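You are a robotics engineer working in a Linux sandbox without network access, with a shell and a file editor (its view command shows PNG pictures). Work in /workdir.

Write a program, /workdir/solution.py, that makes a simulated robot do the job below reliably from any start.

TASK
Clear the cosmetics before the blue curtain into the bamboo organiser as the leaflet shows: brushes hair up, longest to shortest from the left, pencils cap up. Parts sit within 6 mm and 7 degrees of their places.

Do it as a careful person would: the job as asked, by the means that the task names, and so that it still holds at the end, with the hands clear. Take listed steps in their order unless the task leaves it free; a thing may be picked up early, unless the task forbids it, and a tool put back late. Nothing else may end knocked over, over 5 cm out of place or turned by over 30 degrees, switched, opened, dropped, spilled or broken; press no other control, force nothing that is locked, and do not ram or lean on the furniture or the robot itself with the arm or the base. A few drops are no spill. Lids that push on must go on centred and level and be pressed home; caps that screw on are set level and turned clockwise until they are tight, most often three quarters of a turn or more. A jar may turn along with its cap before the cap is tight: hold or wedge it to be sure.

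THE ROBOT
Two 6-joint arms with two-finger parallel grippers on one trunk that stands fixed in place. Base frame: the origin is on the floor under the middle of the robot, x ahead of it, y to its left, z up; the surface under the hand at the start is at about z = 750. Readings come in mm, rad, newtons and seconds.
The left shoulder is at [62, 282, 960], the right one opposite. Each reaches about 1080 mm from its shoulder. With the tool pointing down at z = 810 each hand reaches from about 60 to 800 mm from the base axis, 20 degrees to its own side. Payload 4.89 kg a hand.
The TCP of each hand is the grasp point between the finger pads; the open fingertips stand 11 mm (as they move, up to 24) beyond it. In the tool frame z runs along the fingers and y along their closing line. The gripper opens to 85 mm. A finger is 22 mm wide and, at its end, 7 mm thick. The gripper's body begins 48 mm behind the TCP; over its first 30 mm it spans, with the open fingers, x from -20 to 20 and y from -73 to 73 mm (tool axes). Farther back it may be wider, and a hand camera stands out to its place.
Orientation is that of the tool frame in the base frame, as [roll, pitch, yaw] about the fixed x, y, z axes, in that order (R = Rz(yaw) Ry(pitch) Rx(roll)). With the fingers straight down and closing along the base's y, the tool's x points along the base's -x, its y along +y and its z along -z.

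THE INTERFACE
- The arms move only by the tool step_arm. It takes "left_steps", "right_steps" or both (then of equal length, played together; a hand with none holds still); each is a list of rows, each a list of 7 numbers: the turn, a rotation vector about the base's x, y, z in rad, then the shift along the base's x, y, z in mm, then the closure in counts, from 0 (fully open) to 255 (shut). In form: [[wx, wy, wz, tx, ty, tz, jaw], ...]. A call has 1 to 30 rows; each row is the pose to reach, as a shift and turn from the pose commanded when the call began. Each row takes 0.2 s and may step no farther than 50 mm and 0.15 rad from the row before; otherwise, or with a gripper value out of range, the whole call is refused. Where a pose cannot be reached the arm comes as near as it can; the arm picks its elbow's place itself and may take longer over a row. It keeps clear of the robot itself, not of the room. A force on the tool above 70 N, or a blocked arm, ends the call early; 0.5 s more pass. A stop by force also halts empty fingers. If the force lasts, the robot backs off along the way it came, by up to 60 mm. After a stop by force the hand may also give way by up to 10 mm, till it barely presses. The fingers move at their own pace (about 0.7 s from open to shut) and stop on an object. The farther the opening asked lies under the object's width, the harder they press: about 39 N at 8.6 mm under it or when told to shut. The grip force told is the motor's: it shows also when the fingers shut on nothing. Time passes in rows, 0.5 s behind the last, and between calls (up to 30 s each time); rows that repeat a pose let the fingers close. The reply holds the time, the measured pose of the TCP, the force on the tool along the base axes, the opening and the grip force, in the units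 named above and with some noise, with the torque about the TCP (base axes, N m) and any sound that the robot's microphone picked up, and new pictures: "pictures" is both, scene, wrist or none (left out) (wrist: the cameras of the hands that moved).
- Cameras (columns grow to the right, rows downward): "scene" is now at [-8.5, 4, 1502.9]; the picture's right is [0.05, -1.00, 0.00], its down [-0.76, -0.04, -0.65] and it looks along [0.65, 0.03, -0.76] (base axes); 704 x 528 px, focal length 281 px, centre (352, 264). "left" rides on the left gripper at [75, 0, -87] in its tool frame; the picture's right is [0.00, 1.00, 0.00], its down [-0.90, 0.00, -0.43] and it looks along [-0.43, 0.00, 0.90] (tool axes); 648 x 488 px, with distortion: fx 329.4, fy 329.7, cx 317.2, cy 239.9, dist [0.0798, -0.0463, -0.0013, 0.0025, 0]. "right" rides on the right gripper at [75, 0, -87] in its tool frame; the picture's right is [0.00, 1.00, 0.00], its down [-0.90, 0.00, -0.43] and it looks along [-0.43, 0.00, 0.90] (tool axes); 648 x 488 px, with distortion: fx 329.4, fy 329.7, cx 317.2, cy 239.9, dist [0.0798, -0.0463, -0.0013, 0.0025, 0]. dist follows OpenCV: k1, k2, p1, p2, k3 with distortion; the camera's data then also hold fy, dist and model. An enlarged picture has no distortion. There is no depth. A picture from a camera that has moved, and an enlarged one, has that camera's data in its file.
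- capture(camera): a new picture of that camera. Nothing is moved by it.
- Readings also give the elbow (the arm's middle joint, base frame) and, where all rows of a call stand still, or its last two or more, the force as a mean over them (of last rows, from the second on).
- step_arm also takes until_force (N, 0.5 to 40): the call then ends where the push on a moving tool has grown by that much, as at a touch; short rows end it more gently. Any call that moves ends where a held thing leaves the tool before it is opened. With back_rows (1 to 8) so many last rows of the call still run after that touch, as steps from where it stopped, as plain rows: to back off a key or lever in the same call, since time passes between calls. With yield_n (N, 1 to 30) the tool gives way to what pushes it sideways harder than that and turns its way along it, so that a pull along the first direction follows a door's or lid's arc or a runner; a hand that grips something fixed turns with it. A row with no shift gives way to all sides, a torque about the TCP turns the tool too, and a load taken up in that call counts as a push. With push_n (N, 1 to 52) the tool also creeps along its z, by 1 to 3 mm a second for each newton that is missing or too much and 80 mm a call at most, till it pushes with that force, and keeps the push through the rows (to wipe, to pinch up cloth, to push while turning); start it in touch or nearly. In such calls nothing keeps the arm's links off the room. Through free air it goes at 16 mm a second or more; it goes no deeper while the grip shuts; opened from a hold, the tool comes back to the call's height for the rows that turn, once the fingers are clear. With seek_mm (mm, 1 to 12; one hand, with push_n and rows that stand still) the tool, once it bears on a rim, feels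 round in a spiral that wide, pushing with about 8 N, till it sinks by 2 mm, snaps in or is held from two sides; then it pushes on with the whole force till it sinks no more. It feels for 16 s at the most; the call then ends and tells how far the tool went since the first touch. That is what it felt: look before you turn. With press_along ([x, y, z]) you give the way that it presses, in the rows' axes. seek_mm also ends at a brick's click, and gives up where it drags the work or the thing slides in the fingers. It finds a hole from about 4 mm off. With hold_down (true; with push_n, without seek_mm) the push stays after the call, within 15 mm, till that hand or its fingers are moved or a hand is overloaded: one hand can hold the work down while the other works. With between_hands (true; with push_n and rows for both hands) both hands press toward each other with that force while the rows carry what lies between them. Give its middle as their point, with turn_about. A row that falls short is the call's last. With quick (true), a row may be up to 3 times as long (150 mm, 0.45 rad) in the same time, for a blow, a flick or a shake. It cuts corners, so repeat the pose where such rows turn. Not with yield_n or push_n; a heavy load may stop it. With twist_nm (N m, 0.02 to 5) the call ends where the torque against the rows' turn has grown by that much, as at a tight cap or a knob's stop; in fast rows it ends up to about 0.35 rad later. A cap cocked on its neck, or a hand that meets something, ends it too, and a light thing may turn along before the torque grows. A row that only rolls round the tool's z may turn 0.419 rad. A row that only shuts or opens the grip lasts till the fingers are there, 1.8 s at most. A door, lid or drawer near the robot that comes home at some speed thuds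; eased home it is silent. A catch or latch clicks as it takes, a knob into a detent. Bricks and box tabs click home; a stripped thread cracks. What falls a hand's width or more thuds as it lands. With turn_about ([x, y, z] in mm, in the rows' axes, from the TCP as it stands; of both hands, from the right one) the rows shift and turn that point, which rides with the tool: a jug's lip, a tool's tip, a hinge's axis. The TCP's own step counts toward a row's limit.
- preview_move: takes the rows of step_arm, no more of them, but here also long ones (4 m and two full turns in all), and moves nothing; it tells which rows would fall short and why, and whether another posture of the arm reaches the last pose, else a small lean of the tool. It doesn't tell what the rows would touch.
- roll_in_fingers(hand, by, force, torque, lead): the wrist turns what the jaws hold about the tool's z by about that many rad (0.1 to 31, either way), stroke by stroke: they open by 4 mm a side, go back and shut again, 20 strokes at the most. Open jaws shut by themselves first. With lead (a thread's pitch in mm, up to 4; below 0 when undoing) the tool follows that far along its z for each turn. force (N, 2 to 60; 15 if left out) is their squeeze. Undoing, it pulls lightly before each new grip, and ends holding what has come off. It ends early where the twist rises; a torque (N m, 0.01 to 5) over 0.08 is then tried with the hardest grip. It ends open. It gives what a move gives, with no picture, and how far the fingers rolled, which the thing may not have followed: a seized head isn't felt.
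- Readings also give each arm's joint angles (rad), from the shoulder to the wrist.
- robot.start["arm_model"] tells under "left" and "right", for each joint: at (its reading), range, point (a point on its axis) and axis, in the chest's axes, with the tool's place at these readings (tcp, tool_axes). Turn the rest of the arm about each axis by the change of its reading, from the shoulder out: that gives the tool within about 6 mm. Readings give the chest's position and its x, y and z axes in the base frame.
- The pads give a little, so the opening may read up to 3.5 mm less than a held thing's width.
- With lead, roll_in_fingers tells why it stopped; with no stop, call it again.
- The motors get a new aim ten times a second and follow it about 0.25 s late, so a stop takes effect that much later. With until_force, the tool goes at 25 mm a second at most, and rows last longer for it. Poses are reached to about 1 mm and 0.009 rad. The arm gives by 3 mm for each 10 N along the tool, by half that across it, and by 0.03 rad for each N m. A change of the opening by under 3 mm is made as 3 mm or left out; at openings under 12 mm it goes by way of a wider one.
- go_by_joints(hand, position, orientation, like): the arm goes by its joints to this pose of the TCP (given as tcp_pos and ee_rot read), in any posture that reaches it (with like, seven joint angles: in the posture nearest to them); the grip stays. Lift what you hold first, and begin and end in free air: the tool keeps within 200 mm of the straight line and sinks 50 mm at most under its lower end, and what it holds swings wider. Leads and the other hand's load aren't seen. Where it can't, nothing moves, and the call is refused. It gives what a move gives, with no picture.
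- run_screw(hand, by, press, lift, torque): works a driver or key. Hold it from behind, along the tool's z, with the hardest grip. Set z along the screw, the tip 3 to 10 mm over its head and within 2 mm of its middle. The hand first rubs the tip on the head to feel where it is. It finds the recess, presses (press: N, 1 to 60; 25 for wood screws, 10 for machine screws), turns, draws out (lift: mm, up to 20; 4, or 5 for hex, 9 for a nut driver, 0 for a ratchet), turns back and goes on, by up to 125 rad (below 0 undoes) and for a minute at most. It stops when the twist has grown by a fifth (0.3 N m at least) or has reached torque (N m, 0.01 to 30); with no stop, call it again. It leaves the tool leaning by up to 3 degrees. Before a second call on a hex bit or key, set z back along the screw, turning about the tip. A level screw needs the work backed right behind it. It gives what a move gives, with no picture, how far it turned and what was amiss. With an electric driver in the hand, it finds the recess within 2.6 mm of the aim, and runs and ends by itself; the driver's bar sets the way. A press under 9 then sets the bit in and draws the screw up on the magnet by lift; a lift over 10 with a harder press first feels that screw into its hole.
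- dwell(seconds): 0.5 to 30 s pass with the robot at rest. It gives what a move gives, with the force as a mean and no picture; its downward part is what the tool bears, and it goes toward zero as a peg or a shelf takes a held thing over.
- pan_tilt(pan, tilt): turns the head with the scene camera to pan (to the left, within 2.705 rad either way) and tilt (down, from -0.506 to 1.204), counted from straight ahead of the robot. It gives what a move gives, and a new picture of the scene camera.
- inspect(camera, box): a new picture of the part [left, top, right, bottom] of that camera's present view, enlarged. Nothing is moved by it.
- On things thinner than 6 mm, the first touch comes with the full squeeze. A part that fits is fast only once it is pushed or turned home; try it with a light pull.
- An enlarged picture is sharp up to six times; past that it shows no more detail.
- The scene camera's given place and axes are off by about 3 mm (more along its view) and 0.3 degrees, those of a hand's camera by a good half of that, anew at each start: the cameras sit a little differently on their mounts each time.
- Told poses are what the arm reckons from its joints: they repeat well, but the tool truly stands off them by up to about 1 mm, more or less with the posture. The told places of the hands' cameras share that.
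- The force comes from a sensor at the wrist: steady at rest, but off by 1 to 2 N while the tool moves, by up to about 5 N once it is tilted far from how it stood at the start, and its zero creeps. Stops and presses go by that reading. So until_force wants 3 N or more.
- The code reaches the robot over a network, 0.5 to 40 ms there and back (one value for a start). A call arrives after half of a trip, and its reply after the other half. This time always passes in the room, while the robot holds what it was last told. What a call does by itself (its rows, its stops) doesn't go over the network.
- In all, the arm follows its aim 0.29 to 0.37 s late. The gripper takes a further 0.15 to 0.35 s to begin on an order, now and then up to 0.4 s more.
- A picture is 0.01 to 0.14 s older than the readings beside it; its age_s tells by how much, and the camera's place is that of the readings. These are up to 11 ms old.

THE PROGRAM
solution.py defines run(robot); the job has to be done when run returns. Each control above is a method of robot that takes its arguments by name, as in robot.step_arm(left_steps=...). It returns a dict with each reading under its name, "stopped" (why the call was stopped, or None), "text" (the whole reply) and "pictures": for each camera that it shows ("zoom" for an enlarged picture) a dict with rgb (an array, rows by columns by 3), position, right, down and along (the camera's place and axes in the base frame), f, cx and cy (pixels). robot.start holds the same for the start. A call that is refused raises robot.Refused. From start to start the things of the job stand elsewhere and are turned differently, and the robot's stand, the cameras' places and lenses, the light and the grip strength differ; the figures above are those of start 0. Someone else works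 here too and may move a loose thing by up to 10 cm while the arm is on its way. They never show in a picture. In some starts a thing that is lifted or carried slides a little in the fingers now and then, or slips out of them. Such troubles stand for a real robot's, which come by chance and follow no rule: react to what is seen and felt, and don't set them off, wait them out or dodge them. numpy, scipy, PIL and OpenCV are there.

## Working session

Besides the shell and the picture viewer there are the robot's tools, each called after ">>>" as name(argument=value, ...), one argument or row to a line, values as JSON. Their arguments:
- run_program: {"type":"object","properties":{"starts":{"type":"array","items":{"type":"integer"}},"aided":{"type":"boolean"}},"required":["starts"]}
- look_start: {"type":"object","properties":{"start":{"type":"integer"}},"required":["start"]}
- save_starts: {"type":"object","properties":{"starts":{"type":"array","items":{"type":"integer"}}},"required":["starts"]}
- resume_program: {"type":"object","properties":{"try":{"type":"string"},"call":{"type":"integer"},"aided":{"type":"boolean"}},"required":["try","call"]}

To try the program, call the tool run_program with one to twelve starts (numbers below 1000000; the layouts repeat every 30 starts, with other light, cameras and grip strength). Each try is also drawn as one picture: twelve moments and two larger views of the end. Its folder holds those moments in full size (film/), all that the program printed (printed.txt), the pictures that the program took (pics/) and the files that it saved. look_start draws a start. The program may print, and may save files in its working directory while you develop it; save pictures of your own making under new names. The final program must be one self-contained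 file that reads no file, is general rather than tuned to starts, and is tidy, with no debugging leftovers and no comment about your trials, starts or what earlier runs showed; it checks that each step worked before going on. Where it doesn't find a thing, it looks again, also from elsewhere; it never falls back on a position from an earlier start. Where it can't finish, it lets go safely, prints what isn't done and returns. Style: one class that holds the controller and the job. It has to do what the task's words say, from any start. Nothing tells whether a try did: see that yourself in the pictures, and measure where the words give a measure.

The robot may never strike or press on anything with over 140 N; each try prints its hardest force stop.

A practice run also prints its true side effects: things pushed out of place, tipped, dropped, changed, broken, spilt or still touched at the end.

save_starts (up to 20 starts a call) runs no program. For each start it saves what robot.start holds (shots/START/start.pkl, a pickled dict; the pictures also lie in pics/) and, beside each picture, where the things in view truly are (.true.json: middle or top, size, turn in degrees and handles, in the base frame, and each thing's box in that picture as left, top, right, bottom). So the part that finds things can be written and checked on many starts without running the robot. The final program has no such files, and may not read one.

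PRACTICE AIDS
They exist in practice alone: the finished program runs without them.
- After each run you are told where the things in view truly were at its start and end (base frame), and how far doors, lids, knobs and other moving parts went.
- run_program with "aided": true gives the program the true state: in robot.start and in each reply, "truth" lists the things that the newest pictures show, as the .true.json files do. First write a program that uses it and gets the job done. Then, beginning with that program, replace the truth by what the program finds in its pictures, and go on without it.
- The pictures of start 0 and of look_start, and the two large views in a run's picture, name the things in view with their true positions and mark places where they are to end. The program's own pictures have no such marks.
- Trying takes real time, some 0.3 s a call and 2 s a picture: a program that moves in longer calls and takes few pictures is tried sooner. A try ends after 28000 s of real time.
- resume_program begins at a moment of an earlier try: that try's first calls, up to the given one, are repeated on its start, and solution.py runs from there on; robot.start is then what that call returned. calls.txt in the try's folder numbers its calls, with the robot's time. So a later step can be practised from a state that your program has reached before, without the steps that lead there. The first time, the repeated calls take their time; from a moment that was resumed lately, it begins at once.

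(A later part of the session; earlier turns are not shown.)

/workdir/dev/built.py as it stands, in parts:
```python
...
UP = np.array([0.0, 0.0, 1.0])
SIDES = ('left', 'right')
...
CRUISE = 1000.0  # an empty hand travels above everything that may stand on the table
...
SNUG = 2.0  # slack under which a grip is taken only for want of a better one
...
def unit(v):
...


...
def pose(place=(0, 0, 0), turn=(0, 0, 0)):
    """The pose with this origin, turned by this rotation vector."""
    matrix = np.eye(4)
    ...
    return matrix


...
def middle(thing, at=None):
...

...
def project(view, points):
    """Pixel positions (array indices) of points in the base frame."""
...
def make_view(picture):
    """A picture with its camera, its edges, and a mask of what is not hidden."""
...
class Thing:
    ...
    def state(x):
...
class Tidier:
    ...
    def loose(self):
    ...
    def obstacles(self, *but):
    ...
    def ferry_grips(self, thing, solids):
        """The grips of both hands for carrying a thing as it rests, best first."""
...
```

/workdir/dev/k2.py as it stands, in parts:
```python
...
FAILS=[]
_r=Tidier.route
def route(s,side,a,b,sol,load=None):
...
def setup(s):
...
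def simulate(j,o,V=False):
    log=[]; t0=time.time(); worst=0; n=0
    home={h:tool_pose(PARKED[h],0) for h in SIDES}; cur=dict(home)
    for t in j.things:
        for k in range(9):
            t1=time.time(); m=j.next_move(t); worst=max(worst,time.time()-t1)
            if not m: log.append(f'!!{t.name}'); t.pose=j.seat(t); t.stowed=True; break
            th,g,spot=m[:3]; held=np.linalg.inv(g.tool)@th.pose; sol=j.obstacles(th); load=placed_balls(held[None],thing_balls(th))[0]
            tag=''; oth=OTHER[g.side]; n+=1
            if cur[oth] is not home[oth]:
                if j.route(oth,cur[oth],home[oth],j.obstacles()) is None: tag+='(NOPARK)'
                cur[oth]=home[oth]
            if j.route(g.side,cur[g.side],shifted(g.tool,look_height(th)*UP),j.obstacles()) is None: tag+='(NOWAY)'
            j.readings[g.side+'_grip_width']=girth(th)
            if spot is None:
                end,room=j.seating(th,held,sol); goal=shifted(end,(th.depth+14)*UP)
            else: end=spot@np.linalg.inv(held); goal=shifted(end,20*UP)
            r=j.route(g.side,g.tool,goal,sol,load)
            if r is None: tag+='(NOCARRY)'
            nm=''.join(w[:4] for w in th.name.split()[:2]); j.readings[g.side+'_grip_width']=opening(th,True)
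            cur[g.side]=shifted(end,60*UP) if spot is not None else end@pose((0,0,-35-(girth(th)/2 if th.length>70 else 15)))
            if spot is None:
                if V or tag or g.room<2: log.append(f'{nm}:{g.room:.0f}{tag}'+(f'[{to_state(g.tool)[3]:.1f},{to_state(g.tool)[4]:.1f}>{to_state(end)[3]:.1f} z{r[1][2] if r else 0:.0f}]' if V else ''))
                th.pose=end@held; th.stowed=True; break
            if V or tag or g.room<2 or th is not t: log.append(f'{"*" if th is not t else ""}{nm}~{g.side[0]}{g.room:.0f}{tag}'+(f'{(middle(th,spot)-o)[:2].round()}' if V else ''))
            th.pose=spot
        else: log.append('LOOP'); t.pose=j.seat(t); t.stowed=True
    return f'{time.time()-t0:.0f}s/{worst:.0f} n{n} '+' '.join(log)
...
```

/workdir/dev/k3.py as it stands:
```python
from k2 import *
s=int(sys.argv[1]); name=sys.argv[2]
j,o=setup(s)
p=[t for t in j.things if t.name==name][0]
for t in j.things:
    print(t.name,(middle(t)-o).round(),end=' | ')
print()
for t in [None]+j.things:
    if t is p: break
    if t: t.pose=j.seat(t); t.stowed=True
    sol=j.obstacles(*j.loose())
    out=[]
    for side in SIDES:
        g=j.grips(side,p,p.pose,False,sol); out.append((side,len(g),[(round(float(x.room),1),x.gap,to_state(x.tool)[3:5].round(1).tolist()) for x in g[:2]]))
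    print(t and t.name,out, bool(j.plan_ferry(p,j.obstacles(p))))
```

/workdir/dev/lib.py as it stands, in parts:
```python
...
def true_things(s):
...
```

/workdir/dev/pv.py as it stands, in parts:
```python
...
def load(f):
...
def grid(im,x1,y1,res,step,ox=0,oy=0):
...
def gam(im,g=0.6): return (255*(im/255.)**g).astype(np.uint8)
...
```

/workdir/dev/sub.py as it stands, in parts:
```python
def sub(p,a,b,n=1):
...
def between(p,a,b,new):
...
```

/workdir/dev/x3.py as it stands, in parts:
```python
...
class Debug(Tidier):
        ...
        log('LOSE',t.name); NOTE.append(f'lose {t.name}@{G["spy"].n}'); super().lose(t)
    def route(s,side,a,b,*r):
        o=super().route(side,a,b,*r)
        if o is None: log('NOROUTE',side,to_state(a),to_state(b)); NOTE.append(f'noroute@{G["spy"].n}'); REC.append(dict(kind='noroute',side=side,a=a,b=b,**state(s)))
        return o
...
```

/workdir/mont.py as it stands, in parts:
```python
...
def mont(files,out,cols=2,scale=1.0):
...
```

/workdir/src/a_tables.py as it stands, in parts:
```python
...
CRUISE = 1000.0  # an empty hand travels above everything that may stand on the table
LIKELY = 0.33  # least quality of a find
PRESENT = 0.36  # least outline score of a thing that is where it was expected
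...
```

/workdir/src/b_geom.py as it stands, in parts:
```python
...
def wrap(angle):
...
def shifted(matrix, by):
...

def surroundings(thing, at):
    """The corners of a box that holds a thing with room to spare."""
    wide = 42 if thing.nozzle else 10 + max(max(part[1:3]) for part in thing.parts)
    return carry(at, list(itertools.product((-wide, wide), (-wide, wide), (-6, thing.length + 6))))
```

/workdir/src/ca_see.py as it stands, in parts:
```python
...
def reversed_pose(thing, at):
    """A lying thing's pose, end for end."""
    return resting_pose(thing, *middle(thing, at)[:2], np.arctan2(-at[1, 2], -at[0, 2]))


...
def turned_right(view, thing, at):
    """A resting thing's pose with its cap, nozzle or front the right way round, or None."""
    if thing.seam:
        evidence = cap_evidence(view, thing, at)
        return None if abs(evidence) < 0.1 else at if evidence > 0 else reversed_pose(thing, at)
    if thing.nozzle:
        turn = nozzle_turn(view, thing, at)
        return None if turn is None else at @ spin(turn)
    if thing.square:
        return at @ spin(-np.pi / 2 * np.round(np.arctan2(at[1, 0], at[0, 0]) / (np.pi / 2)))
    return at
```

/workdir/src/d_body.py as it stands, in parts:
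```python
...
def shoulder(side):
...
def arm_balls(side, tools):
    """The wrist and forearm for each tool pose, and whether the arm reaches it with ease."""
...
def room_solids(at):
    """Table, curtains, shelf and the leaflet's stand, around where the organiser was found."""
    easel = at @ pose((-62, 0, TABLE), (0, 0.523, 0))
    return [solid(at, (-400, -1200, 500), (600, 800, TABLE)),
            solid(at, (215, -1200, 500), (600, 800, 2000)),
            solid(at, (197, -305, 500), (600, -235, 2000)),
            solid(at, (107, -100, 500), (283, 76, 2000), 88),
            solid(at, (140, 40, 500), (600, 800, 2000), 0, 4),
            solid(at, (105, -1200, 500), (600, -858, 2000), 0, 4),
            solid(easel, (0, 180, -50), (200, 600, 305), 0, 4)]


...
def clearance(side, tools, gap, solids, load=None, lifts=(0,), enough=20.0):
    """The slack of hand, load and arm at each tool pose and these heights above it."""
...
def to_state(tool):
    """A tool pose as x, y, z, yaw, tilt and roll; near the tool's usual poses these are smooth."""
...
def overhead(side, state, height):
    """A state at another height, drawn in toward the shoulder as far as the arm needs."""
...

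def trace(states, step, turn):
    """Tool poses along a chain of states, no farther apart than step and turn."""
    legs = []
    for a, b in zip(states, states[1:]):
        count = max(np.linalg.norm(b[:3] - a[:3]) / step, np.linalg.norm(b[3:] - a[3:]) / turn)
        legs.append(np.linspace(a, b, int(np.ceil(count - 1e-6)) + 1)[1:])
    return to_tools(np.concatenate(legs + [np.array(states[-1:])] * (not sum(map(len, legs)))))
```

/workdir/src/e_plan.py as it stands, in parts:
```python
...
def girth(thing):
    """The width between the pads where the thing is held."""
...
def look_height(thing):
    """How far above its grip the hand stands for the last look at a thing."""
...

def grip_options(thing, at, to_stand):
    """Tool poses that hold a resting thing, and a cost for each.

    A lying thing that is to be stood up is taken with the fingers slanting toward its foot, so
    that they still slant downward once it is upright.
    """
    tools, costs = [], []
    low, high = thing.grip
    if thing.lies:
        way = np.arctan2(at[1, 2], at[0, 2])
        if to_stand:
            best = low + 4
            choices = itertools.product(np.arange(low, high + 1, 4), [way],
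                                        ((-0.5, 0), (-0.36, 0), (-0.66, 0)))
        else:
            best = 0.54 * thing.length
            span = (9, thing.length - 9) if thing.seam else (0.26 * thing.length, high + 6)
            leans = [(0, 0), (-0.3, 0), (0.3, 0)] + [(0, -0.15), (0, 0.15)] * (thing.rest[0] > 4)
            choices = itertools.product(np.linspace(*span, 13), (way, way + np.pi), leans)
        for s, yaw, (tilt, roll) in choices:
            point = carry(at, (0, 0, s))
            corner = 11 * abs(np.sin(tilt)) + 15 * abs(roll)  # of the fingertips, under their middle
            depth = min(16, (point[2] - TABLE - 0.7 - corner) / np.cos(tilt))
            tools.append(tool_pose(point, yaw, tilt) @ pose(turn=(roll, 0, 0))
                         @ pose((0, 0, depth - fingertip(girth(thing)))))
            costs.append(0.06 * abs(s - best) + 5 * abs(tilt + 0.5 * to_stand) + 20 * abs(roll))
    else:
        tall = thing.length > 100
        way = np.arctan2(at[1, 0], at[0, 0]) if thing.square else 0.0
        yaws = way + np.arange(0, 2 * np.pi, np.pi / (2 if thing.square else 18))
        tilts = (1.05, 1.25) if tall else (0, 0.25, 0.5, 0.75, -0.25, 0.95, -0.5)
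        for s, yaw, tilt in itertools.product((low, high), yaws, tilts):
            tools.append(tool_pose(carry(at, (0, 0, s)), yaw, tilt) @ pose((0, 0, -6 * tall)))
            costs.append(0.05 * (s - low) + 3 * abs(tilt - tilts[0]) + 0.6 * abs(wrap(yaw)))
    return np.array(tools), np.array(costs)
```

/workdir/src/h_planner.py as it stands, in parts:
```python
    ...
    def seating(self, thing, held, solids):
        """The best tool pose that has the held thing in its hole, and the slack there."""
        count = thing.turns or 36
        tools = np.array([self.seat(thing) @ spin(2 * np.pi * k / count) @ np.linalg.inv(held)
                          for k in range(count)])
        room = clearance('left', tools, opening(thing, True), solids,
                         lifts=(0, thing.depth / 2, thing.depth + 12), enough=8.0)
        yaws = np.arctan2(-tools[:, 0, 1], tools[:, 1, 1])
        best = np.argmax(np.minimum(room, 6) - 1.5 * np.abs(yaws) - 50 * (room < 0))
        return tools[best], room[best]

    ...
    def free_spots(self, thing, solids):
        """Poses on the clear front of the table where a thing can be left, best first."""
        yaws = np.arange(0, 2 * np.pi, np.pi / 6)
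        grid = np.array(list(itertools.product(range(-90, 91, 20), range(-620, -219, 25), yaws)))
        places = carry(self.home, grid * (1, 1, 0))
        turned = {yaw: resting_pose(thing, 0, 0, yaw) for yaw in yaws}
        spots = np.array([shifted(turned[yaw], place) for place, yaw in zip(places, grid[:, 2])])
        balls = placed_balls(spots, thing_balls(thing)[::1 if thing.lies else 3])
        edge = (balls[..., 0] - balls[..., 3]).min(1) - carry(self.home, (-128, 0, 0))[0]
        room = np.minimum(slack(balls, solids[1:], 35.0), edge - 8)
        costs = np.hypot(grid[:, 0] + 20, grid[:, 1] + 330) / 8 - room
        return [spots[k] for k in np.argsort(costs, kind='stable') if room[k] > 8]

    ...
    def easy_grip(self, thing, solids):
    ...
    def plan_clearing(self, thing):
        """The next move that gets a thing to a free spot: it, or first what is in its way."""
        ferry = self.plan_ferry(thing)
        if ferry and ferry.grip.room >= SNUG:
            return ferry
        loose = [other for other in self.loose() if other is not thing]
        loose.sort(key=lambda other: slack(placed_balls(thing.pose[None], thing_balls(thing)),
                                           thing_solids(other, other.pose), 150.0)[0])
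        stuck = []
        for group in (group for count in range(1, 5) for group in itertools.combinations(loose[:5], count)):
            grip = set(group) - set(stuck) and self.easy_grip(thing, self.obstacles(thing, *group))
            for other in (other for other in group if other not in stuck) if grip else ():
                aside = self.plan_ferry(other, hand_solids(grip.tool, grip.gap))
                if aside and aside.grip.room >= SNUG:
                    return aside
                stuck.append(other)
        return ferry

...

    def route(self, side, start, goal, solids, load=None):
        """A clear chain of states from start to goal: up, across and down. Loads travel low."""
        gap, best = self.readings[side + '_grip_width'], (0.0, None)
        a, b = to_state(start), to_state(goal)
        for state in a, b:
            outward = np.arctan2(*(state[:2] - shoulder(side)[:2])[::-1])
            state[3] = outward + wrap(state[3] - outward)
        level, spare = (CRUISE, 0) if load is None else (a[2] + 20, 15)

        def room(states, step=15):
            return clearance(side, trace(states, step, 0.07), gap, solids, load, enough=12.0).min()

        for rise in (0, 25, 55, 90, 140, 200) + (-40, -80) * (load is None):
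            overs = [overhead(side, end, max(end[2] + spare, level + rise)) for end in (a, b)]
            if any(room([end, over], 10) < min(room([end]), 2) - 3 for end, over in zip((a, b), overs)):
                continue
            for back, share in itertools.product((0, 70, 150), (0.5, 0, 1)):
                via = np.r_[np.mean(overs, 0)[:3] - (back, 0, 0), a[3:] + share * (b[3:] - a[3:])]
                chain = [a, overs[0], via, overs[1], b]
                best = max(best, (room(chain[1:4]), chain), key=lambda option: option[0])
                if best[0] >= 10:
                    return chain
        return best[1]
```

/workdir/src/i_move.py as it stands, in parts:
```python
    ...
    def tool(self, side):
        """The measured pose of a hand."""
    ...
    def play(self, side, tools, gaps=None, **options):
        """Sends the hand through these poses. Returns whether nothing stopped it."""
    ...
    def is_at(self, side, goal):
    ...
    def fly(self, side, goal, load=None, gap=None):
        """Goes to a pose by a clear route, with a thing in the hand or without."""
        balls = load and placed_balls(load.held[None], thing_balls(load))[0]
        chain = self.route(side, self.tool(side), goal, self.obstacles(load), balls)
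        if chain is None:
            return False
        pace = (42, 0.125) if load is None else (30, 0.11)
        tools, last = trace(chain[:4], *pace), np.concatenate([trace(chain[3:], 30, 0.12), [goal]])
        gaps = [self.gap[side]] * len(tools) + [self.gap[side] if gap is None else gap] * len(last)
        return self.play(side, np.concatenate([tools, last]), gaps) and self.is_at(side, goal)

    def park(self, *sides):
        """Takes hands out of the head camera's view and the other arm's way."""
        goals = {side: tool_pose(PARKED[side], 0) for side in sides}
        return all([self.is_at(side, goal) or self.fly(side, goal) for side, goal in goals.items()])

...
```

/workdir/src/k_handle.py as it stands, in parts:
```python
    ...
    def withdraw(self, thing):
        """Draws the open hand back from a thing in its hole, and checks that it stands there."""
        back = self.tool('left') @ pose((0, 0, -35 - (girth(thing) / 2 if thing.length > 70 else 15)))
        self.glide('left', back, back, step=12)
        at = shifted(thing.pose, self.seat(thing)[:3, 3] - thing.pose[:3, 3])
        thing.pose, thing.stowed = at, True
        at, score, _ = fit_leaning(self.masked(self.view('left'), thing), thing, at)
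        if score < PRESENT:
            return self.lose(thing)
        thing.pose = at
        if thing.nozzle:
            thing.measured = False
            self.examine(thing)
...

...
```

```bash
cd /workdir/dev && export OMP_NUM_THREADS=1 OPENBLAS_NUM_THREADS=1 && python3 k2.py 9 25 | cut -c1-1500;  python3 k3.py 9 'toner bottle' | tail -3 | cut -c1-900
```

```text
9 [662. 465.] 4s/1 n22 powdbrus:8[-1.2,-0.4>0.0 z797] eyelbrus:6[2.5,-0.5>0.3 z797] eyebbrus~l8[  50. -395.] eyebbrus:8[1.0,-0.5>0.2 z797] blusbrus~l3[  50. -395.] blusbrus:6[-2.1,-0.5>0.5 z797] lipbrus~l8[  50. -395.] lipbrus:7[-2.1,-0.5>0.5 z797] eyesbrus~l8[  50. -295.] eyesbrus:8[2.1,-0.5>0.2 z797] lipbalm:8[0.5,-0.5>-0.0 z797] eyelpen~l8[ -30. -295.] eyelpen:8[0.5,-0.5>-0.0 z797] eyebpenc~l7[ -30. -295.] eyebpenc:8[0.5,-0.5>-0.0 z797] lipline:8[-0.0,-0.5>0.7 z797] !!toner bottle lotipump~l8[ -30. -320.] lotipump:8[-1.0,1.2>0.5 z950] facecrea:8[0.0,-0.0>0.3 z810] cleabalm:8[0.0,0.2>0.6 z806] facepowd:8[0.0,-0.0>0.7 z807] founbott:8[0.3,-0.0>-0.0 z812]
25 [512. 415.] 63s/7 n31 powdbrus:8[-1.2,-0.5>-0.0 z797] eyelbrus:6(NOWAY)[2.5,-0.5>0.3 z797] eyebbrus~l2[ -70. -320.] eyebbrus:8[-1.6,-0.5>0.2 z797] *lipbrus~l7[ -50. -320.] blusbrus~l8[ -10. -470.] blusbrus:8[-0.5,-0.5>0.5 z797] lipbrus:8[1.0,-0.5>0.5 z797] eyesbrus~l8[ -50. -320.] eyesbrus:8[1.0,-0.5>0.2 z797] *lipline~l8[ -50. -320.] *lipline~l8[ -50. -320.] *lipline~l8[ -50. -320.] *lipline~l8[ -50. -320.] *lipline~l8[ -50. -320.] *lipline~l8[ -50. -320.] *lipline~l8[ -50. -320.] *lipline~l8[ -50. -320.] *lipline~l8[ -50. -320.] LOOP eyelpen~l8[ -10. -345.] eyelpen:8[1.0,-0.5>0.3 z797] eyebpenc~l6[ -10. -345.] eyebpenc:8[1.0,-0.5>0.2 z797] lipline:8[1.0,-0.5>0.5 z797] tonebott:7[-1.6,1.0>0.9 z1069] lotipump~l8[ -30. -320.] lotipump:8(NOWAY)(NOCARRY)[1.6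,1.2>0.5 z0] facecrea:8[-0.9,-0.0>0.2 z865] cleabalm:8[0.5,0.0>0.7 z806] facepowd:8[0.0,-0.0>0.7 z807] founbott:8[0.1,0.0>-0.0 z812]
eyeliner pen [('left', 0, []), ('right', 0, [])] False
eyebrow pencil [('left', 0, []), ('right', 0, [])] False
lip liner [('left', 0, []), ('right', 0, [])] False
```

```bash
cd /workdir/dev && export OMP_NUM_THREADS=1 OPENBLAS_NUM_THREADS=1 && cat > k6.py <<'E'
from k2 import *
from k5 import why
for s in range(30):
    j,o=setup(s)
    for name in ('toner bottle','lotion pump bottle'):
        p=[t for t in j.things if t.name==name][0]
        sol=j.obstacles(*j.loose())
        g=j.ferry_grips(p,sol); g2=j.ferry_grips(p,j.obstacles(p))
        print(s,name[:5],(middle(p)-o)[:2].round(),middle(p)[:2].round(),[sum(x.side==h for x in g) for h in SIDES],[sum(x.side==h for x in g2) for h in SIDES],end='   ')
    print()
j,o=setup(25); print([(t.name,(middle(t)-o)[:2].round()) for t in j.things])
E
python3 k6.py
```

```text
0 toner [ -46. -763.] [ 516. -398.] [42, 42] [42, 42]   0 lotio [ 160. -783.] [ 722. -418.] [2, 14] [2, 0]   
1 toner [ 177. -812.] [ 839. -497.] [0, 12] [0, 0]   1 lotio [  31. -724.] [ 693. -409.] [15, 32] [14, 30]   
2 toner [  16. -733.] [ 728. -468.] [0, 62] [0, 62]   2 lotio [ 169. -735.] [ 881. -470.] [0, 30] [0, 8]   
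3 toner [ 179. -794.] [ 830. -376.] [0, 10] [0, 3]   3 lotio [ 180. -707.] [ 831. -289.] [8, 28] [8, 10]   
4 toner [ -42. -733.] [ 570. -468.] [34, 72] [34, 72]   4 lotio [ 131. -745.] [ 743. -480.] [0, 32] [0, 9]   
5 toner [ 183. -802.] [ 845. -487.] [0, 16] [0, 4]   5 lotio [ 169. -704.] [ 831. -389.] [0, 40] [0, 24]   
6 toner [ 106. -744.] [ 818. -329.] [13, 38] [6, 7]   6 lotio [ -22. -726.] [ 690. -311.] [23, 24] [23, 24]   
7 toner [ 155. -804.] [ 767. -439.] [0, 14] [0, 4]   7 lotio [ 170. -709.] [ 782. -344.] [17, 38] [10, 18]   
8 toner [ -46. -739.] [ 566. -374.] [50, 72] [50, 72]   8 lotio [ 147. -741.] [ 759. -376.] [16, 35] [13, 6]   
9 toner [ 176. -824.] [ 838. -359.] [0, 0] [0, 0]   9 lotio [ 169. -704.] [ 831. -239.] [26, 36] [19, 20]   
10 toner [ 172. -810.] [ 834. -445.] [0, 12] [0, 6]   10 lotio [ 176. -707.] [ 838. -342.] [0, 36] [0, 19]   
11 toner [  78. -774.] [ 690. -459.] [0, 46] [0, 40]   11 lotio [ 169. -704.] [ 781. -389.] [0, 40] [0, 7]   
12 toner [ -22. -730.] [ 540. -365.] [46, 54] [46, 54]   12 lotio [ 159. -773.] [ 721. -408.] [11, 6] [6, 0]   
13 toner [ 105. -755.] [ 617. -440.] [30, 40] [19, 14]   13 lotio [ -37. -740.] [ 475. -425.] [14, 11] [14, 11]   
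14 toner [ 165. -727.] [ 777. -412.] [0, 42] [0, 6]   14 lotio [ -64. -762.] [ 548. -447.] [24, 40] [24, 40]   
15 toner [ 130. -726.] [ 693. -309.] [42, 44] [28, 14]   15 lotio [ 105. -809.] [ 668. -392.] [18, 5] [0, 0]   
16 toner [ 127. -777.] [ 784. -360.] [15, 28] [0, 0]   16 lotio [  49. -758.] [ 706. -341.] [17, 44] [16, 41]   
17 toner [  37. -734.] [ 699. -269.] [50, 56] [50, 55]   17 lotio [ 159. -751.] [ 821. -286.] [14, 28] [0, 0]   
18 toner [ 178. -756.] [ 740. -491.] [0, 26] [0, 8]   18 lotio [  -4. -745.] [ 558. -480.] [8, 34] [8, 34]   
19 toner [  81. -754.] [ 793. -389.] [0, 44] [0, 4]   19 lotio [ -15. -730.] [ 697. -365.] [17, 36] [17, 32]   
20 toner [ 157. -739.] [ 719. -374.] [24, 36] [19, 12]   20 lotio [   7. -748.] [ 569. -383.] [29, 26] [27, 26]   
21 toner [ 163. -798.] [ 825. -433.] [0, 18] [0, 5]   21 lotio [ 169. -704.] [ 831. -339.] [0, 40] [0, 19]   
22 toner [  77. -729.] [ 639. -414.] [36, 52] [28, 20]   22 lotio [ -48. -752.] [ 514. -437.] [24, 30] [24, 30]   
23 toner [  97. -784.] [ 759. -419.] [0, 38] [0, 14]   23 lotio [ -39. -730.] [ 623. -365.] [19, 41] [19, 41]   
24 toner [ -17. -759.] [ 495. -494.] [28, 40] [26, 37]   24 lotio [ 109. -727.] [ 621. -462.] [23, 18] [15, 10]   
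25 toner [  76. -726.] [ 588. -311.] [44, 50] [11, 11]   25 lotio [ -22. -731.] [ 490. -316.] [14, 26] [10, 22]   
26 toner [ 157. -743.] [ 869. -428.] [0, 38] [0, 10]   26 lotio [  10. -747.] [ 722. -432.] [0, 39] [0, 39]   
27 toner [ 170. -730.] [ 682. -315.] [30, 38] [19, 8]   27 lotio [ -61. -730.] [ 451. -315.] [44, 32] [44, 32]   
28 toner [ 173. -793.] [ 885. -478.] [0, 18] [0, 6]   28 lotio [ 169. -704.] [ 881. -389.] [0, 44] [0, 27]   
29 toner [ 173. -788.] [ 785. -473.] [0, 20] [0, 2]   29 lotio [ 169. -704.] [ 781. -389.] [0, 40] [0, 15]   
[('powder brush', array([  21., -490.])), ('eyeliner brush', array([  42., -282.])), ('eyebrow brush', array([  87., -346.])), ('blush brush', array([ 102., -638.])), ('lip brush', array([  33., -632.])), ('eyeshadow brush', array([  88., -274.])), ('lip balm', array([  37., -330.])), ('eyeliner pen', array([ -46., -546.])), ('eyebrow pencil', array([ 119., -196.])), ('lip liner', array([   9., -375.])), ('toner bottle', array([  76., -726.])), ('lotion pump bottle', array([ -22., -731.])), ('face cream jar', array([ 134., -435.])), ('cleansing balm jar', array([ 136., -509.])), ('face powder jar', array([ 114., -581.])), ('foundation bottle', array([ 130., -383.]))]
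```

```bash
cd /workdir && ls shots/9 shots/9/pics runs | head -60; cat > dev/v1.py <<'E'
from lib import *
ims=[]
for cam in ('scene','right'):
    p=load(f'/workdir/shots/9/pics/000_{cam}.png'); v=make_view(p); im=gam(p['rgb'],.6)[:,:,::-1].copy()
    T,o=true_things(9)
    k=5 if cam=='scene' else 2
    im=cv2.resize(im,None,fx=k,fy=k,interpolation=cv2.INTER_CUBIC)
    for a,b in (((105,-858,750),(215,-858,750)),((105,-858,750),(105,-858,1000)),((215,-858,750),(215,-300,750)),((215,-858,750),(215,-858,1000)),((-128,-858,750),(105,-858,750))):
        for u,w in project(v,np.linspace(a,b,30)+o): cv2.circle(im,(int((u+.5)*k),int((w+.5)*k)),1,(0,255,255),-1)
    c=(project(v,o+(176,-824,800))*k).astype(int); print(c)
    c=np.clip(c,350,np.array(im.shape[1::-1])-350)
    ims.append(im[c[1]-350:c[1]+350,c[0]-350:c[0]+350])
mont(ims,'/workdir/pics/a.png',2)
E
cd dev; python3 v1.py
```

```text
runs:
002_start1
004_start1
005_start1
006_start1
007_start1
008_start1
009_start0
009_start1
009_start10
009_start13
009_start18
009_start2
009_start22
009_start27
009_start28
009_start3
009_start5
009_start7
010_start1
011_start0
012_start0
013_start0
014_start32
015_start30
015_start34
015_start35
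015_start36
015_start38
015_start39
015_start41
015_start44
015_start47
015_start50
015_start57
015_start58
016_start0
017_start0

shots/9:
pics
start.pkl

shots/9/pics:
000_left.json
000_left.png
000_left.true.json
000_right.json
000_right.png
000_right.true.json
000_scene.json
000_scene.png
000_scene.true.json
[2536 1232]
[338 625]
```

View /workdir/pics/a.png

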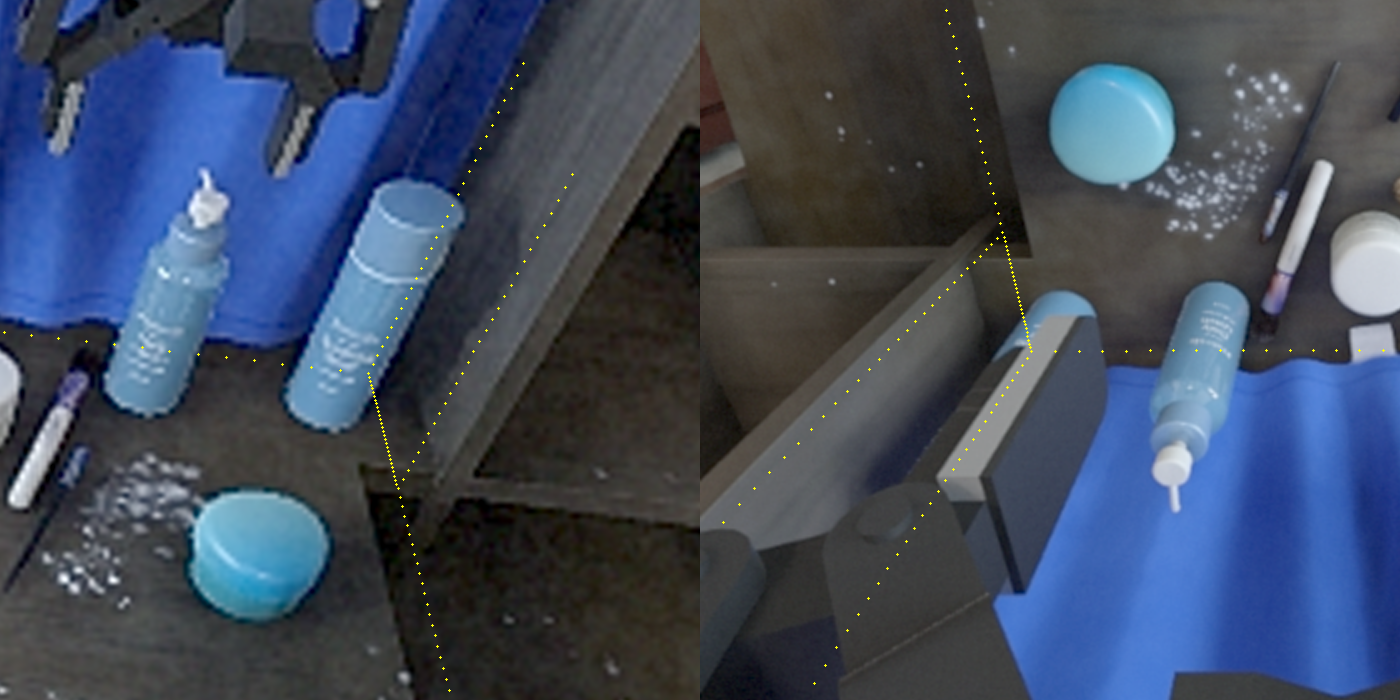

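```bash
cd /workdir && cat > dev/v1.py <<'E'
from lib import *
ims=[]
X,Y=float(sys.argv[1]),float(sys.argv[2])
for s,cam in ((9,'scene'),(9,'right'),(25,'right'),(3,'right'),(27,'scene'),(6,'right')):
    p=load(f'/workdir/shots/{s}/pics/000_{cam}.png'); v=make_view(p); im=gam(p['rgb'],.5)[:,:,::-1].copy()
    T,o=true_things(s)
    k=4 if cam=='scene' else 1.6
    im=cv2.resize(im,None,fx=k,fy=k,interpolation=cv2.INTER_CUBIC)
    for a,b in (((X,Y,750),(240,Y,750)),((X,Y,750),(X,Y,1200)),((215,Y,750),(215,-300,750))):
        for u,w in project(v,np.linspace(a,b,22)+o): cv2.circle(im,(int((u+.5)*k),int((w+.5)*k)),1,(0,255,255),-1)
    c=(project(v,o+(150,-880,830))*k).astype(int); print(v.eye-o)
    c=np.clip(c,250,np.array(im.shape[1::-1])-250)
    ims.append(im[c[1]-250:c[1]+250,c[0]-250:c[0]+250])
mont(ims,'/workdir/pics/a.png',3)
E
cd dev; python3 v1.py 125 -880
```

```text
[-668.6 -451.  1507.9]
[-129.7 -609.3 1191.9]
[ -12.2 -585.6 1146.7]
[-188.8 -579.5 1137.9]
[-523.2 -404.4 1500. ]
[-262.7 -614.1 1189.9]
```

View /workdir/pics/a.png

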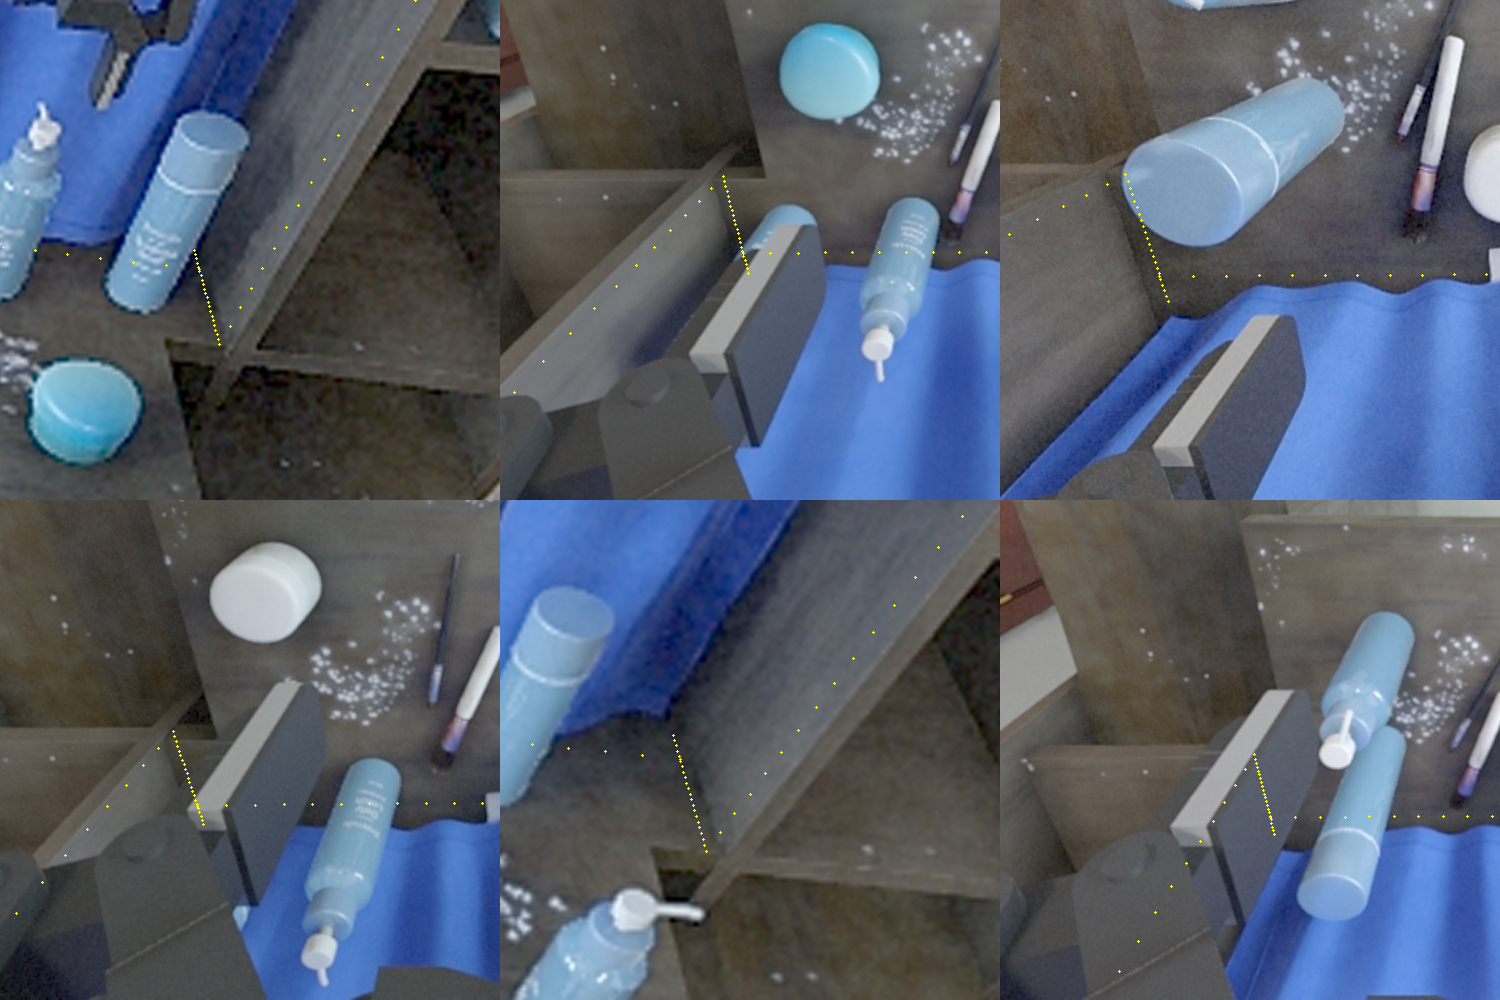

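```bash
cd /workdir/dev && export OMP_NUM_THREADS=1 OPENBLAS_NUM_THREADS=1 && cat > e1.py <<'E'
from sub import *
sub('d_body.py','(600, -858, 2000)','(600, -874, 2000)')
sub('e_plan.py','''                                        ((-0.5, 0), (-0.36, 0), (-0.66, 0)))''','''                                        [(tilt, 0) for tilt in (-0.5, -0.36, -0.66, -0.83, -1.0)])''')
sub('e_plan.py','''def grip_options(''','''def drawn_back(thing, tools):
    """The tool poses at which the fingers are clear of a thing that they have let go of."""
    return tools @ pose((0, 0, -35 - (girth(thing) / 2 if thing.length > 70 else 15)))


def grip_options(''')
sub('k_handle.py',"back = self.tool('left') @ pose((0, 0, -35 - (girth(thing) / 2 if thing.length > 70 else 15)))","back = drawn_back(thing, self.tool('left'))")
sub('h_planner.py','''        yaws = np.arctan2(-tools''','''        room[~arm_balls('left', drawn_back(thing, tools))[1]] = -99
        yaws = np.arctan2(-tools''')
sub('h_planner.py','''        if ferry and ferry.grip.room >= SNUG:
            return ferry
''','''        if self.easy_grip(thing, self.obstacles(thing)):
            return ferry
''')
between('h_planner.py','            for back, share in','        return best[1]','''            for steepest, back, share in itertools.product((1.6, 0.85, 0.4), (0, 70, 150), (0.5, 0, 1)):
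                if steepest < 1 and steepest > max(abs(a[4]), abs(b[4])) or steepest < 0.5 and load is not None:
                    continue
                eased = np.array(overs)
                eased[:, 4] = eased[:, 4].clip(-steepest, steepest)
                eased = [overhead(side, state, state[2]) for state in eased]
                via = np.r_[np.mean(eased, 0)[:3] - (back, 0, 0), eased[0][3:] + share * (eased[1] - eased[0])[3:]]
                chain = [a, overs[0], eased[0], via, eased[1], overs[1], b]
                best = max(best, (room(chain[1:-1]), chain), key=lambda option: option[0])
                if best[0] >= 10:
                    return chain
''')
sub('i_move.py','trace(chain[:4], *pace), np.concatenate([trace(chain[3:], 30, 0.12)','trace(chain[:-1], *pace), np.concatenate([trace(chain[-2:], 30, 0.12)')
E
python3 e1.py; time python3 k2.py | cut -c1-330; python3 k5.py
```

```text
0 [562. 365.] 5s/1 n24 
1 [662. 315.] 8s/3 n26 *lotipump~l8
2 [712. 265.] 8s/0 n29 
3 [651. 418.] 5s/0 n25 tonebott~r5(NOWAY)
4 [612. 265.] 4s/0 n25 
5 [662. 315.] 5s/0 n26 lotipump~r7(NOCARRY)
6 [712. 415.] 4s/0 n24 
7 [612. 365.] 5s/0 n25 
8 [612. 365.] 4s/0 n22 
9 [662. 465.] 4s/0 n24 tonebott~r2(NOWAY)
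10 [662. 365.] 5s/0 n26 lotipump~r8(NOCARRY)
11 [612. 315.] 6s/1 n27 
12 [562. 365.] 5s/0 n23 
13 [512. 315.] 5s/0 n24 
14 [612. 315.] 4s/0 n25 
15 [563. 417.] 5s/0 n23 
16 [657. 417.] 4s/0 n22 *lotipump~l8
17 [662. 465.] 4s/0 n24 
18 [562. 265.] 7s/1 n27 
19 [712. 365.] 7s/3 n25 
20 [562. 365.] 4s/0 n22 
21 [662. 365.] 6s/1 n25 *lotipump~r8
22 [562. 315.] 8s/2 n25 
23 [662. 365.] 4s/0 n24 
24 [512. 265.] 7s/1 n26 *facepowd~l8
25 [512. 415.] 5s/0 n24 *lipbrus~l7
26 [712. 315.] 4s/0 n27 
27 [512. 415.] 5s/0 n23 
28 [712. 315.] 7s/1 n27 
29 [612. 315.] 5s/0 n27 
3 r - 400 -560 1100 0.0 -0.0 ah245 sp454 az0.74 sw-0.00 xl2.40 20 > 825 -375 969 -0.2 1.0 ah500 sp501 az0.08 sw0.08 xl3.10 9
5 r L 826 -389 841 0.0 1.0 ah492 sp499 az0.17 sw-0.15 xl3.05 0 > 632 0 861 -1.6 1.0 ah774 sp780 az-0.68 sw0.67 xl0.55 20
9 r - 400 -560 1100 0.0 -0.0 ah245 sp454 az0.74 sw-0.00 xl2.40 20 > 833 -356 949 -0.5 1.0 ah545 sp546 az-0.07 sw0.48 xl2.82 -3
10 r L 833 -341 841 -0.2 1.0 ah513 sp520 az0.02 sw0.13 xl3.06 0 > 630 50 861 -1.3 1.1 ah754 sp759 az-0.77 sw0.77 xl0.77 20
real	1m21.976s
user	2m35.190s
sys	0m2.374s
```

```bash
cd /workdir/dev && export OMP_NUM_THREADS=1 OPENBLAS_NUM_THREADS=1 && cat > e1.py <<'E'
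from sub import *
between('h_planner.py','    def route(',None,'''    def route(self, side, start, goal, solids, gaps, load=None):
        """A clear chain of states from start to goal: up, across and down. Loads travel low.

        gaps holds the fingers' opening at the start and at the goal.
        """
        ends, best = [to_state(start), to_state(goal)], (0.0, None)
        for state in ends:
            outward = np.arctan2(*(state[:2] - shoulder(side)[:2])[::-1])
            state[3] = outward + wrap(state[3] - outward)
        level, spare = (CRUISE, 0) if load is None else (ends[0][2] + 20, 15)

        def room(states, gap, step=15):
            return clearance(side, trace(states, step, 0.07), gap, solids, load, enough=12.0).min()

        for rise in (0, 25, 55, 90, 140, 200) + (-40, -80) * (load is None):
            overs = [overhead(side, end, max(end[2] + spare, level + rise)) for end in ends]
            if all(room([end, over], gap, 10) >= min(room([end], gap), 2) - 3
                   for end, over, gap in zip(ends, overs, gaps)):
                for across in crossings(side, overs, (0.85, 0.4) if load is None else (0.85,)):
                    least = min(room(across[:-1], max(gaps)), room(across[-2:], gaps[1]))
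                    if least > best[0]:
                        best = least, [ends[0], *across, ends[1]]
                    if least >= 10:
                        return best[1]
        return best[1]
''')
sub('d_body.py','def trace(','''def crossings(side, ends, tilts):
    """Yields chains of states between two ends: straight, drawn back, and eased to these tilts."""
    tilts = [np.pi] + [tilt for tilt in tilts if tilt < max(abs(end[4]) for end in ends)]
    for tilt, back, share in itertools.product(tilts, (0, 35, 75), (0.5, 0, 1)):
        first, last = (overhead(side, np.r_[x - back, y, z, yaw, np.clip(lean, -tilt, tilt), roll], z)
                       for x, y, z, yaw, lean, roll in ends)
        via = np.r_[(first + last)[:3] / 2 - (back, 0, 0), (first + share * (last - first))[3:]]
        yield [ends[0], first, via, last, ends[1]]


def trace(''')
between('i_move.py','        chain = self.route(','    def park','''        gaps = self.readings[side + '_grip_width'], gap or self.readings[side + '_grip_width']
        chain = self.route(side, self.tool(side), goal, self.obstacles(load), gaps, balls)
        if chain is None:
            return False
        pace = (42, 0.125) if load is None else (30, 0.11)
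        up = trace(chain[:2], *pace)
        on = np.concatenate([trace(chain[1:-1], *pace), trace(chain[-2:], 30, 0.12), [goal]])
        gaps = [self.gap[side]] * len(up) + [gap or self.gap[side]] * len(on)
        return self.play(side, np.concatenate([up, on]), gaps) and self.is_at(side, goal)

''')
sub('h_planner.py',"+ 330) / 8 - room","+ 330) / 8 - room\n        costs += 3 * np.abs(wrap(grid[:, 2] - heading(thing, thing.pose)))")
sub('b_geom.py','def surroundings','''def heading(thing, at):
    """The yaw of a resting thing."""
    return np.arctan2(*at[1::-1, 2 if thing.lies else 0])


def surroundings''')
sub('e_plan.py',"way = np.arctan2(at[1, 2], at[0, 2])","way = heading(thing, at)")
sub('e_plan.py',"way = np.arctan2(at[1, 0], at[0, 0]) if","way = heading(thing, at) if")
sub('ca_see.py',"np.arctan2(-at[1, 2], -at[0, 2]))","heading(thing, at) + np.pi)")
sub('ca_see.py',"np.round(np.arctan2(at[1, 0], at[0, 0]) / (np.pi / 2))","np.round(heading(thing, at) / (np.pi / 2))")
between('/workdir/dev/k2.py','def route(','Tidier.route','''def route(s,side,a,b,sol,load=None,gap=None):
    g=s.readings[side+'_grip_width']
    o=_r(s,side,a,b,sol,(g,gap or g),load); FAILS.append((o is None,side,a,b,sol,load,gap or g)); return o
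''')
sub('/workdir/dev/k2.py',"            if j.route(g.side,cur[g.side],shifted(g.tool,look_height(th)*UP),j.obstacles()) is None","            ab=shifted(g.tool,look_height(th)*UP)\n            if j.route(g.side,cur[g.side],ab,j.obstacles(),gap=85 if clearance(g.side,ab,85,j.obstacles())[0]>3 else g.gap) is None")
E
python3 e1.py; time python3 k2.py | cut -c1-330; python3 k5.py
```

```text
0 [562. 365.] 8s/3 n24 
1 [662. 315.] 9s/2 n26 *lotipump~l8
2 [712. 265.] 8s/0 n29 
3 [651. 418.] 5s/1 n25 
4 [612. 265.] 6s/2 n25 
5 [662. 315.] 7s/2 n26 
6 [712. 415.] 6s/2 n24 
7 [612. 365.] 6s/0 n25 
8 [612. 365.] 4s/0 n22 
9 [662. 465.] 5s/1 n24 tonebott~r2(NOWAY)
10 [662. 365.] 6s/1 n26 
11 [612. 315.] 6s/1 n27 
12 [562. 365.] 5s/0 n23 
13 [512. 315.] 7s/3 n24 
14 [612. 315.] 6s/1 n25 
15 [563. 417.] 6s/0 n23 
16 [657. 417.] 4s/0 n22 *lotipump~l8
17 [662. 465.] 5s/1 n24 
18 [562. 265.] 9s/2 n27 
19 [712. 365.] 6s/2 n25 
20 [562. 365.] 5s/0 n22 
21 [662. 365.] 7s/1 n25 *lotipump~r8
22 [562. 315.] 10s/3 n25 
23 [662. 365.] 6s/3 n24 
24 [512. 265.] 8s/1 n26 *facepowd~l8
25 [512. 415.] 6s/0 n24 *lipbrus~l7
26 [712. 315.] 4s/0 n27 
27 [512. 415.] 5s/0 n23 
28 [712. 315.] 7s/1 n27 
29 [612. 315.] 6s/1 n27 
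9 r - 400 -560 1100 0.0 -0.0 ah245 sp454 az0.74 sw-0.00 xl2.40 20 > 833 -356 949 -0.5 1.0 ah545 sp546 az-0.07 sw0.48 xl2.82 2
real	1m35.680s
user	3m4.621s
sys	0m2.530s
```

```bash
cd /workdir/dev && export OMP_NUM_THREADS=1 OPENBLAS_NUM_THREADS=1 && python3 - <<'E'
from k5 import *
o,F=pickle.load(open('routes/9.pkl','rb'))
for bad,side,a,b,sol,load,gap in F:
    if bad:
        print(gap)
        ends=[to_state(a),to_state(b)]
        overs=[overhead(side,e,max(e[2],1000)) for e in ends]
        print(overs, clearance(side,trace([ends[1],overs[1]],10,.07),gap,sol))
        for ac in list(crossings(side,overs,(0.85,.4)))[::3]:
            print(clearance(side,trace(ac[:-1],15,.07),85,sol).round(),clearance(side,trace(ac[-2:],15,.07),gap,sol).round())
        for k,s in enumerate(sol[:7]): print(k,clearance(side,b,gap,[s]))
E
```

```text
64.6
[array([ 400., -560., 1100.,    0.,   -0.,    0.]), array([ 833.49, -356.4 , 1000.  ,   -0.52,    1.05,    0.  ])] [2.44 2.44 2.44 2.44 2.44 2.44]
[ 20.  20.  20.  20.  20.  20.  20.  20.  20.  20.  20.  20.  20.  20.  20.  20.  20.  20.  20.  20.  20.  20.  20.  20.  20.  20.  20.  11.  -1. -13. -20. -16. -11.
  -3.] [2.]
[20. 20. 20. 20. 20. 20. 20. 20. 20. 20. 20. 20. 20. 20. 20. 20. 20. 20. 20. 20. 20. 20. 20. 20. 20. 20. 20. 20. 20. 20. 20. 20. 20. 12. -1. -6. -3.] [3. 2. 2.]
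[ 20.  20.  20. -99. -99. -99. -99. -99. -99. -99. -99. -99. -99. -99. -99. -99. -99. -99. -99.  20.  20.  20.  20.  20.  20.  20.  20.  20.  20.  20.  20.  20.  20.
  20.  20.  20.  20.  20.  16.] [4. 3. 3. 2. 2.]
[ 20.  20.  20.  20.  20.  20.  20.  20.  20.  20.  20.  20.  20.  20.  20.  20.  20.  20.  20.  20.  20.  20.  20.  20.  20.  20.  20.  11.  -1. -13. -20. -16. -13.
  -6.] [1. 2. 2.]
[20. 20. 20. 20. 20. 20. 20. 20. 20. 20. 20. 20. 20. 20. 20. 20. 20. 20. 20. 20. 20. 20. 20. 20. 20. 20. 20. 20. 20. 20. 20. 20. 20. 12. -1. -7. -4.] [1. 2. 2.]
[ 20.  20.  20. -99. -99. -99. -99. -99. -99. -99. -99. -99. -99. -99. -99. -99. -99. -99.  20.  20.  20.  20.  20.  20.  20.  20.  20.  20.  20.  20.  20.  20.  20.
  20.  20.  20.  20.  20.  15.] [4. 3. 3. 2. 2.]
[ 20.  20.  20.  20.  20.  20.  20.  20.  20.  20.  20.  20.  20.  20.  20.  20.  20.  20.  20.  20.  20.  20.  20.  20.  13.   3.  -5. -12.  -6. -12. -20. -18. -20.
 -13.] [-4. -4. -3. -2. -1. -0.  0.  1.  2.  2.]
[20. 20. 20. 20. 20. 20. 20. 20. 20. 20. 20. 20. 20. 20. 20. 20. 20. 20. 20. 20. 20. 20. 20. 20. 20. 20. 20. 20. 20. 20. 20. 15.  9.  9. -0. -8. -6.] [-4. -4. -3. -2. -1. -0.  0.  1.  2.  2.]
[ 20.  20.  20. -99. -99. -99. -99. -99. -99. -99.  20.  20.  20.  20.  20.  20.  20.  20.  20.  20.  20.  20.  20.  20.  20.  20.  20.  20.  20.  20.  20.  20.  20.
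  20.  20.  20.  20.  20.  16.] [8. 4. 3. 3. 2. 0. 0. 1. 2. 2.]
0 [20.]
1 [7.04]
2 [20.]
3 [20.]
4 [20.]
5 [2.44]
6 [20.]
```

```bash
cd /workdir/dev && export OMP_NUM_THREADS=1 OPENBLAS_NUM_THREADS=1 && cat > e1.py <<'E'
from sub import *
between('d_body.py','def crossings(','def trace(','''def crossings(side, ends, tilts):
    """Yields chains of states between two ends: straight, drawn back, and eased to these tilts."""
    tilts = [np.pi] + [tilt for tilt in tilts if tilt < max(abs(end[4]) for end in ends)]
    for tilt, back, share in itertools.product(tilts, (0, 35, 75), (0.5, 0, 1)):
        eased = np.array(ends)
        eased[:, :2] += back * unit(OPEN_AIR - eased[:, :2])
        eased[:, 4] = eased[:, 4].clip(-tilt, tilt)
        first, last = (overhead(side, state, state[2]) for state in eased)
        via = np.r_[(first + last)[:3] / 2 - (back, 0, 0), (first + share * (last - first))[3:]]
        yield [ends[0], first, via, last, ends[1]]


''')
sub('a_tables.py','LIKELY =','OPEN_AIR = (480.0, 0.0)  # routes give way toward here, off the curtain and the shelf\nLIKELY =')
sub('h_planner.py','least = min(room(across[:-1], max(gaps)), room(across[-2:], gaps[1]))','least = room(across, gaps[1])')
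sub('i_move.py','''        on = np.concatenate([trace(chain[1:-1], *pace), trace(chain[-2:], 30, 0.12), [goal]])
''','''        narrowing = up[-1:] if gaps[1] < gaps[0] - 4 else up[:0]
        on = np.concatenate([narrowing, trace(chain[1:-1], *pace), trace(chain[-2:], 30, 0.12), [goal]])
''')
sub('/workdir/dev/x3.py',"def route(s,side,a,b,*r):","def route(s,side,a,b,*r):")
E
python3 e1.py; time python3 k2.py | cut -c1-330 | grep -v 'n[0-9]* $'; python3 k5.py
```

```text
1 [662. 315.] 7s/2 n26 *lotipump~l8
16 [657. 417.] 4s/0 n22 *lotipump~l8
21 [662. 365.] 7s/1 n25 *lotipump~r8
24 [512. 265.] 8s/1 n26 *facepowd~l8
25 [512. 415.] 6s/1 n24 *lipbrus~l7
real	1m31.765s
user	2m57.327s
sys	0m2.602s
```

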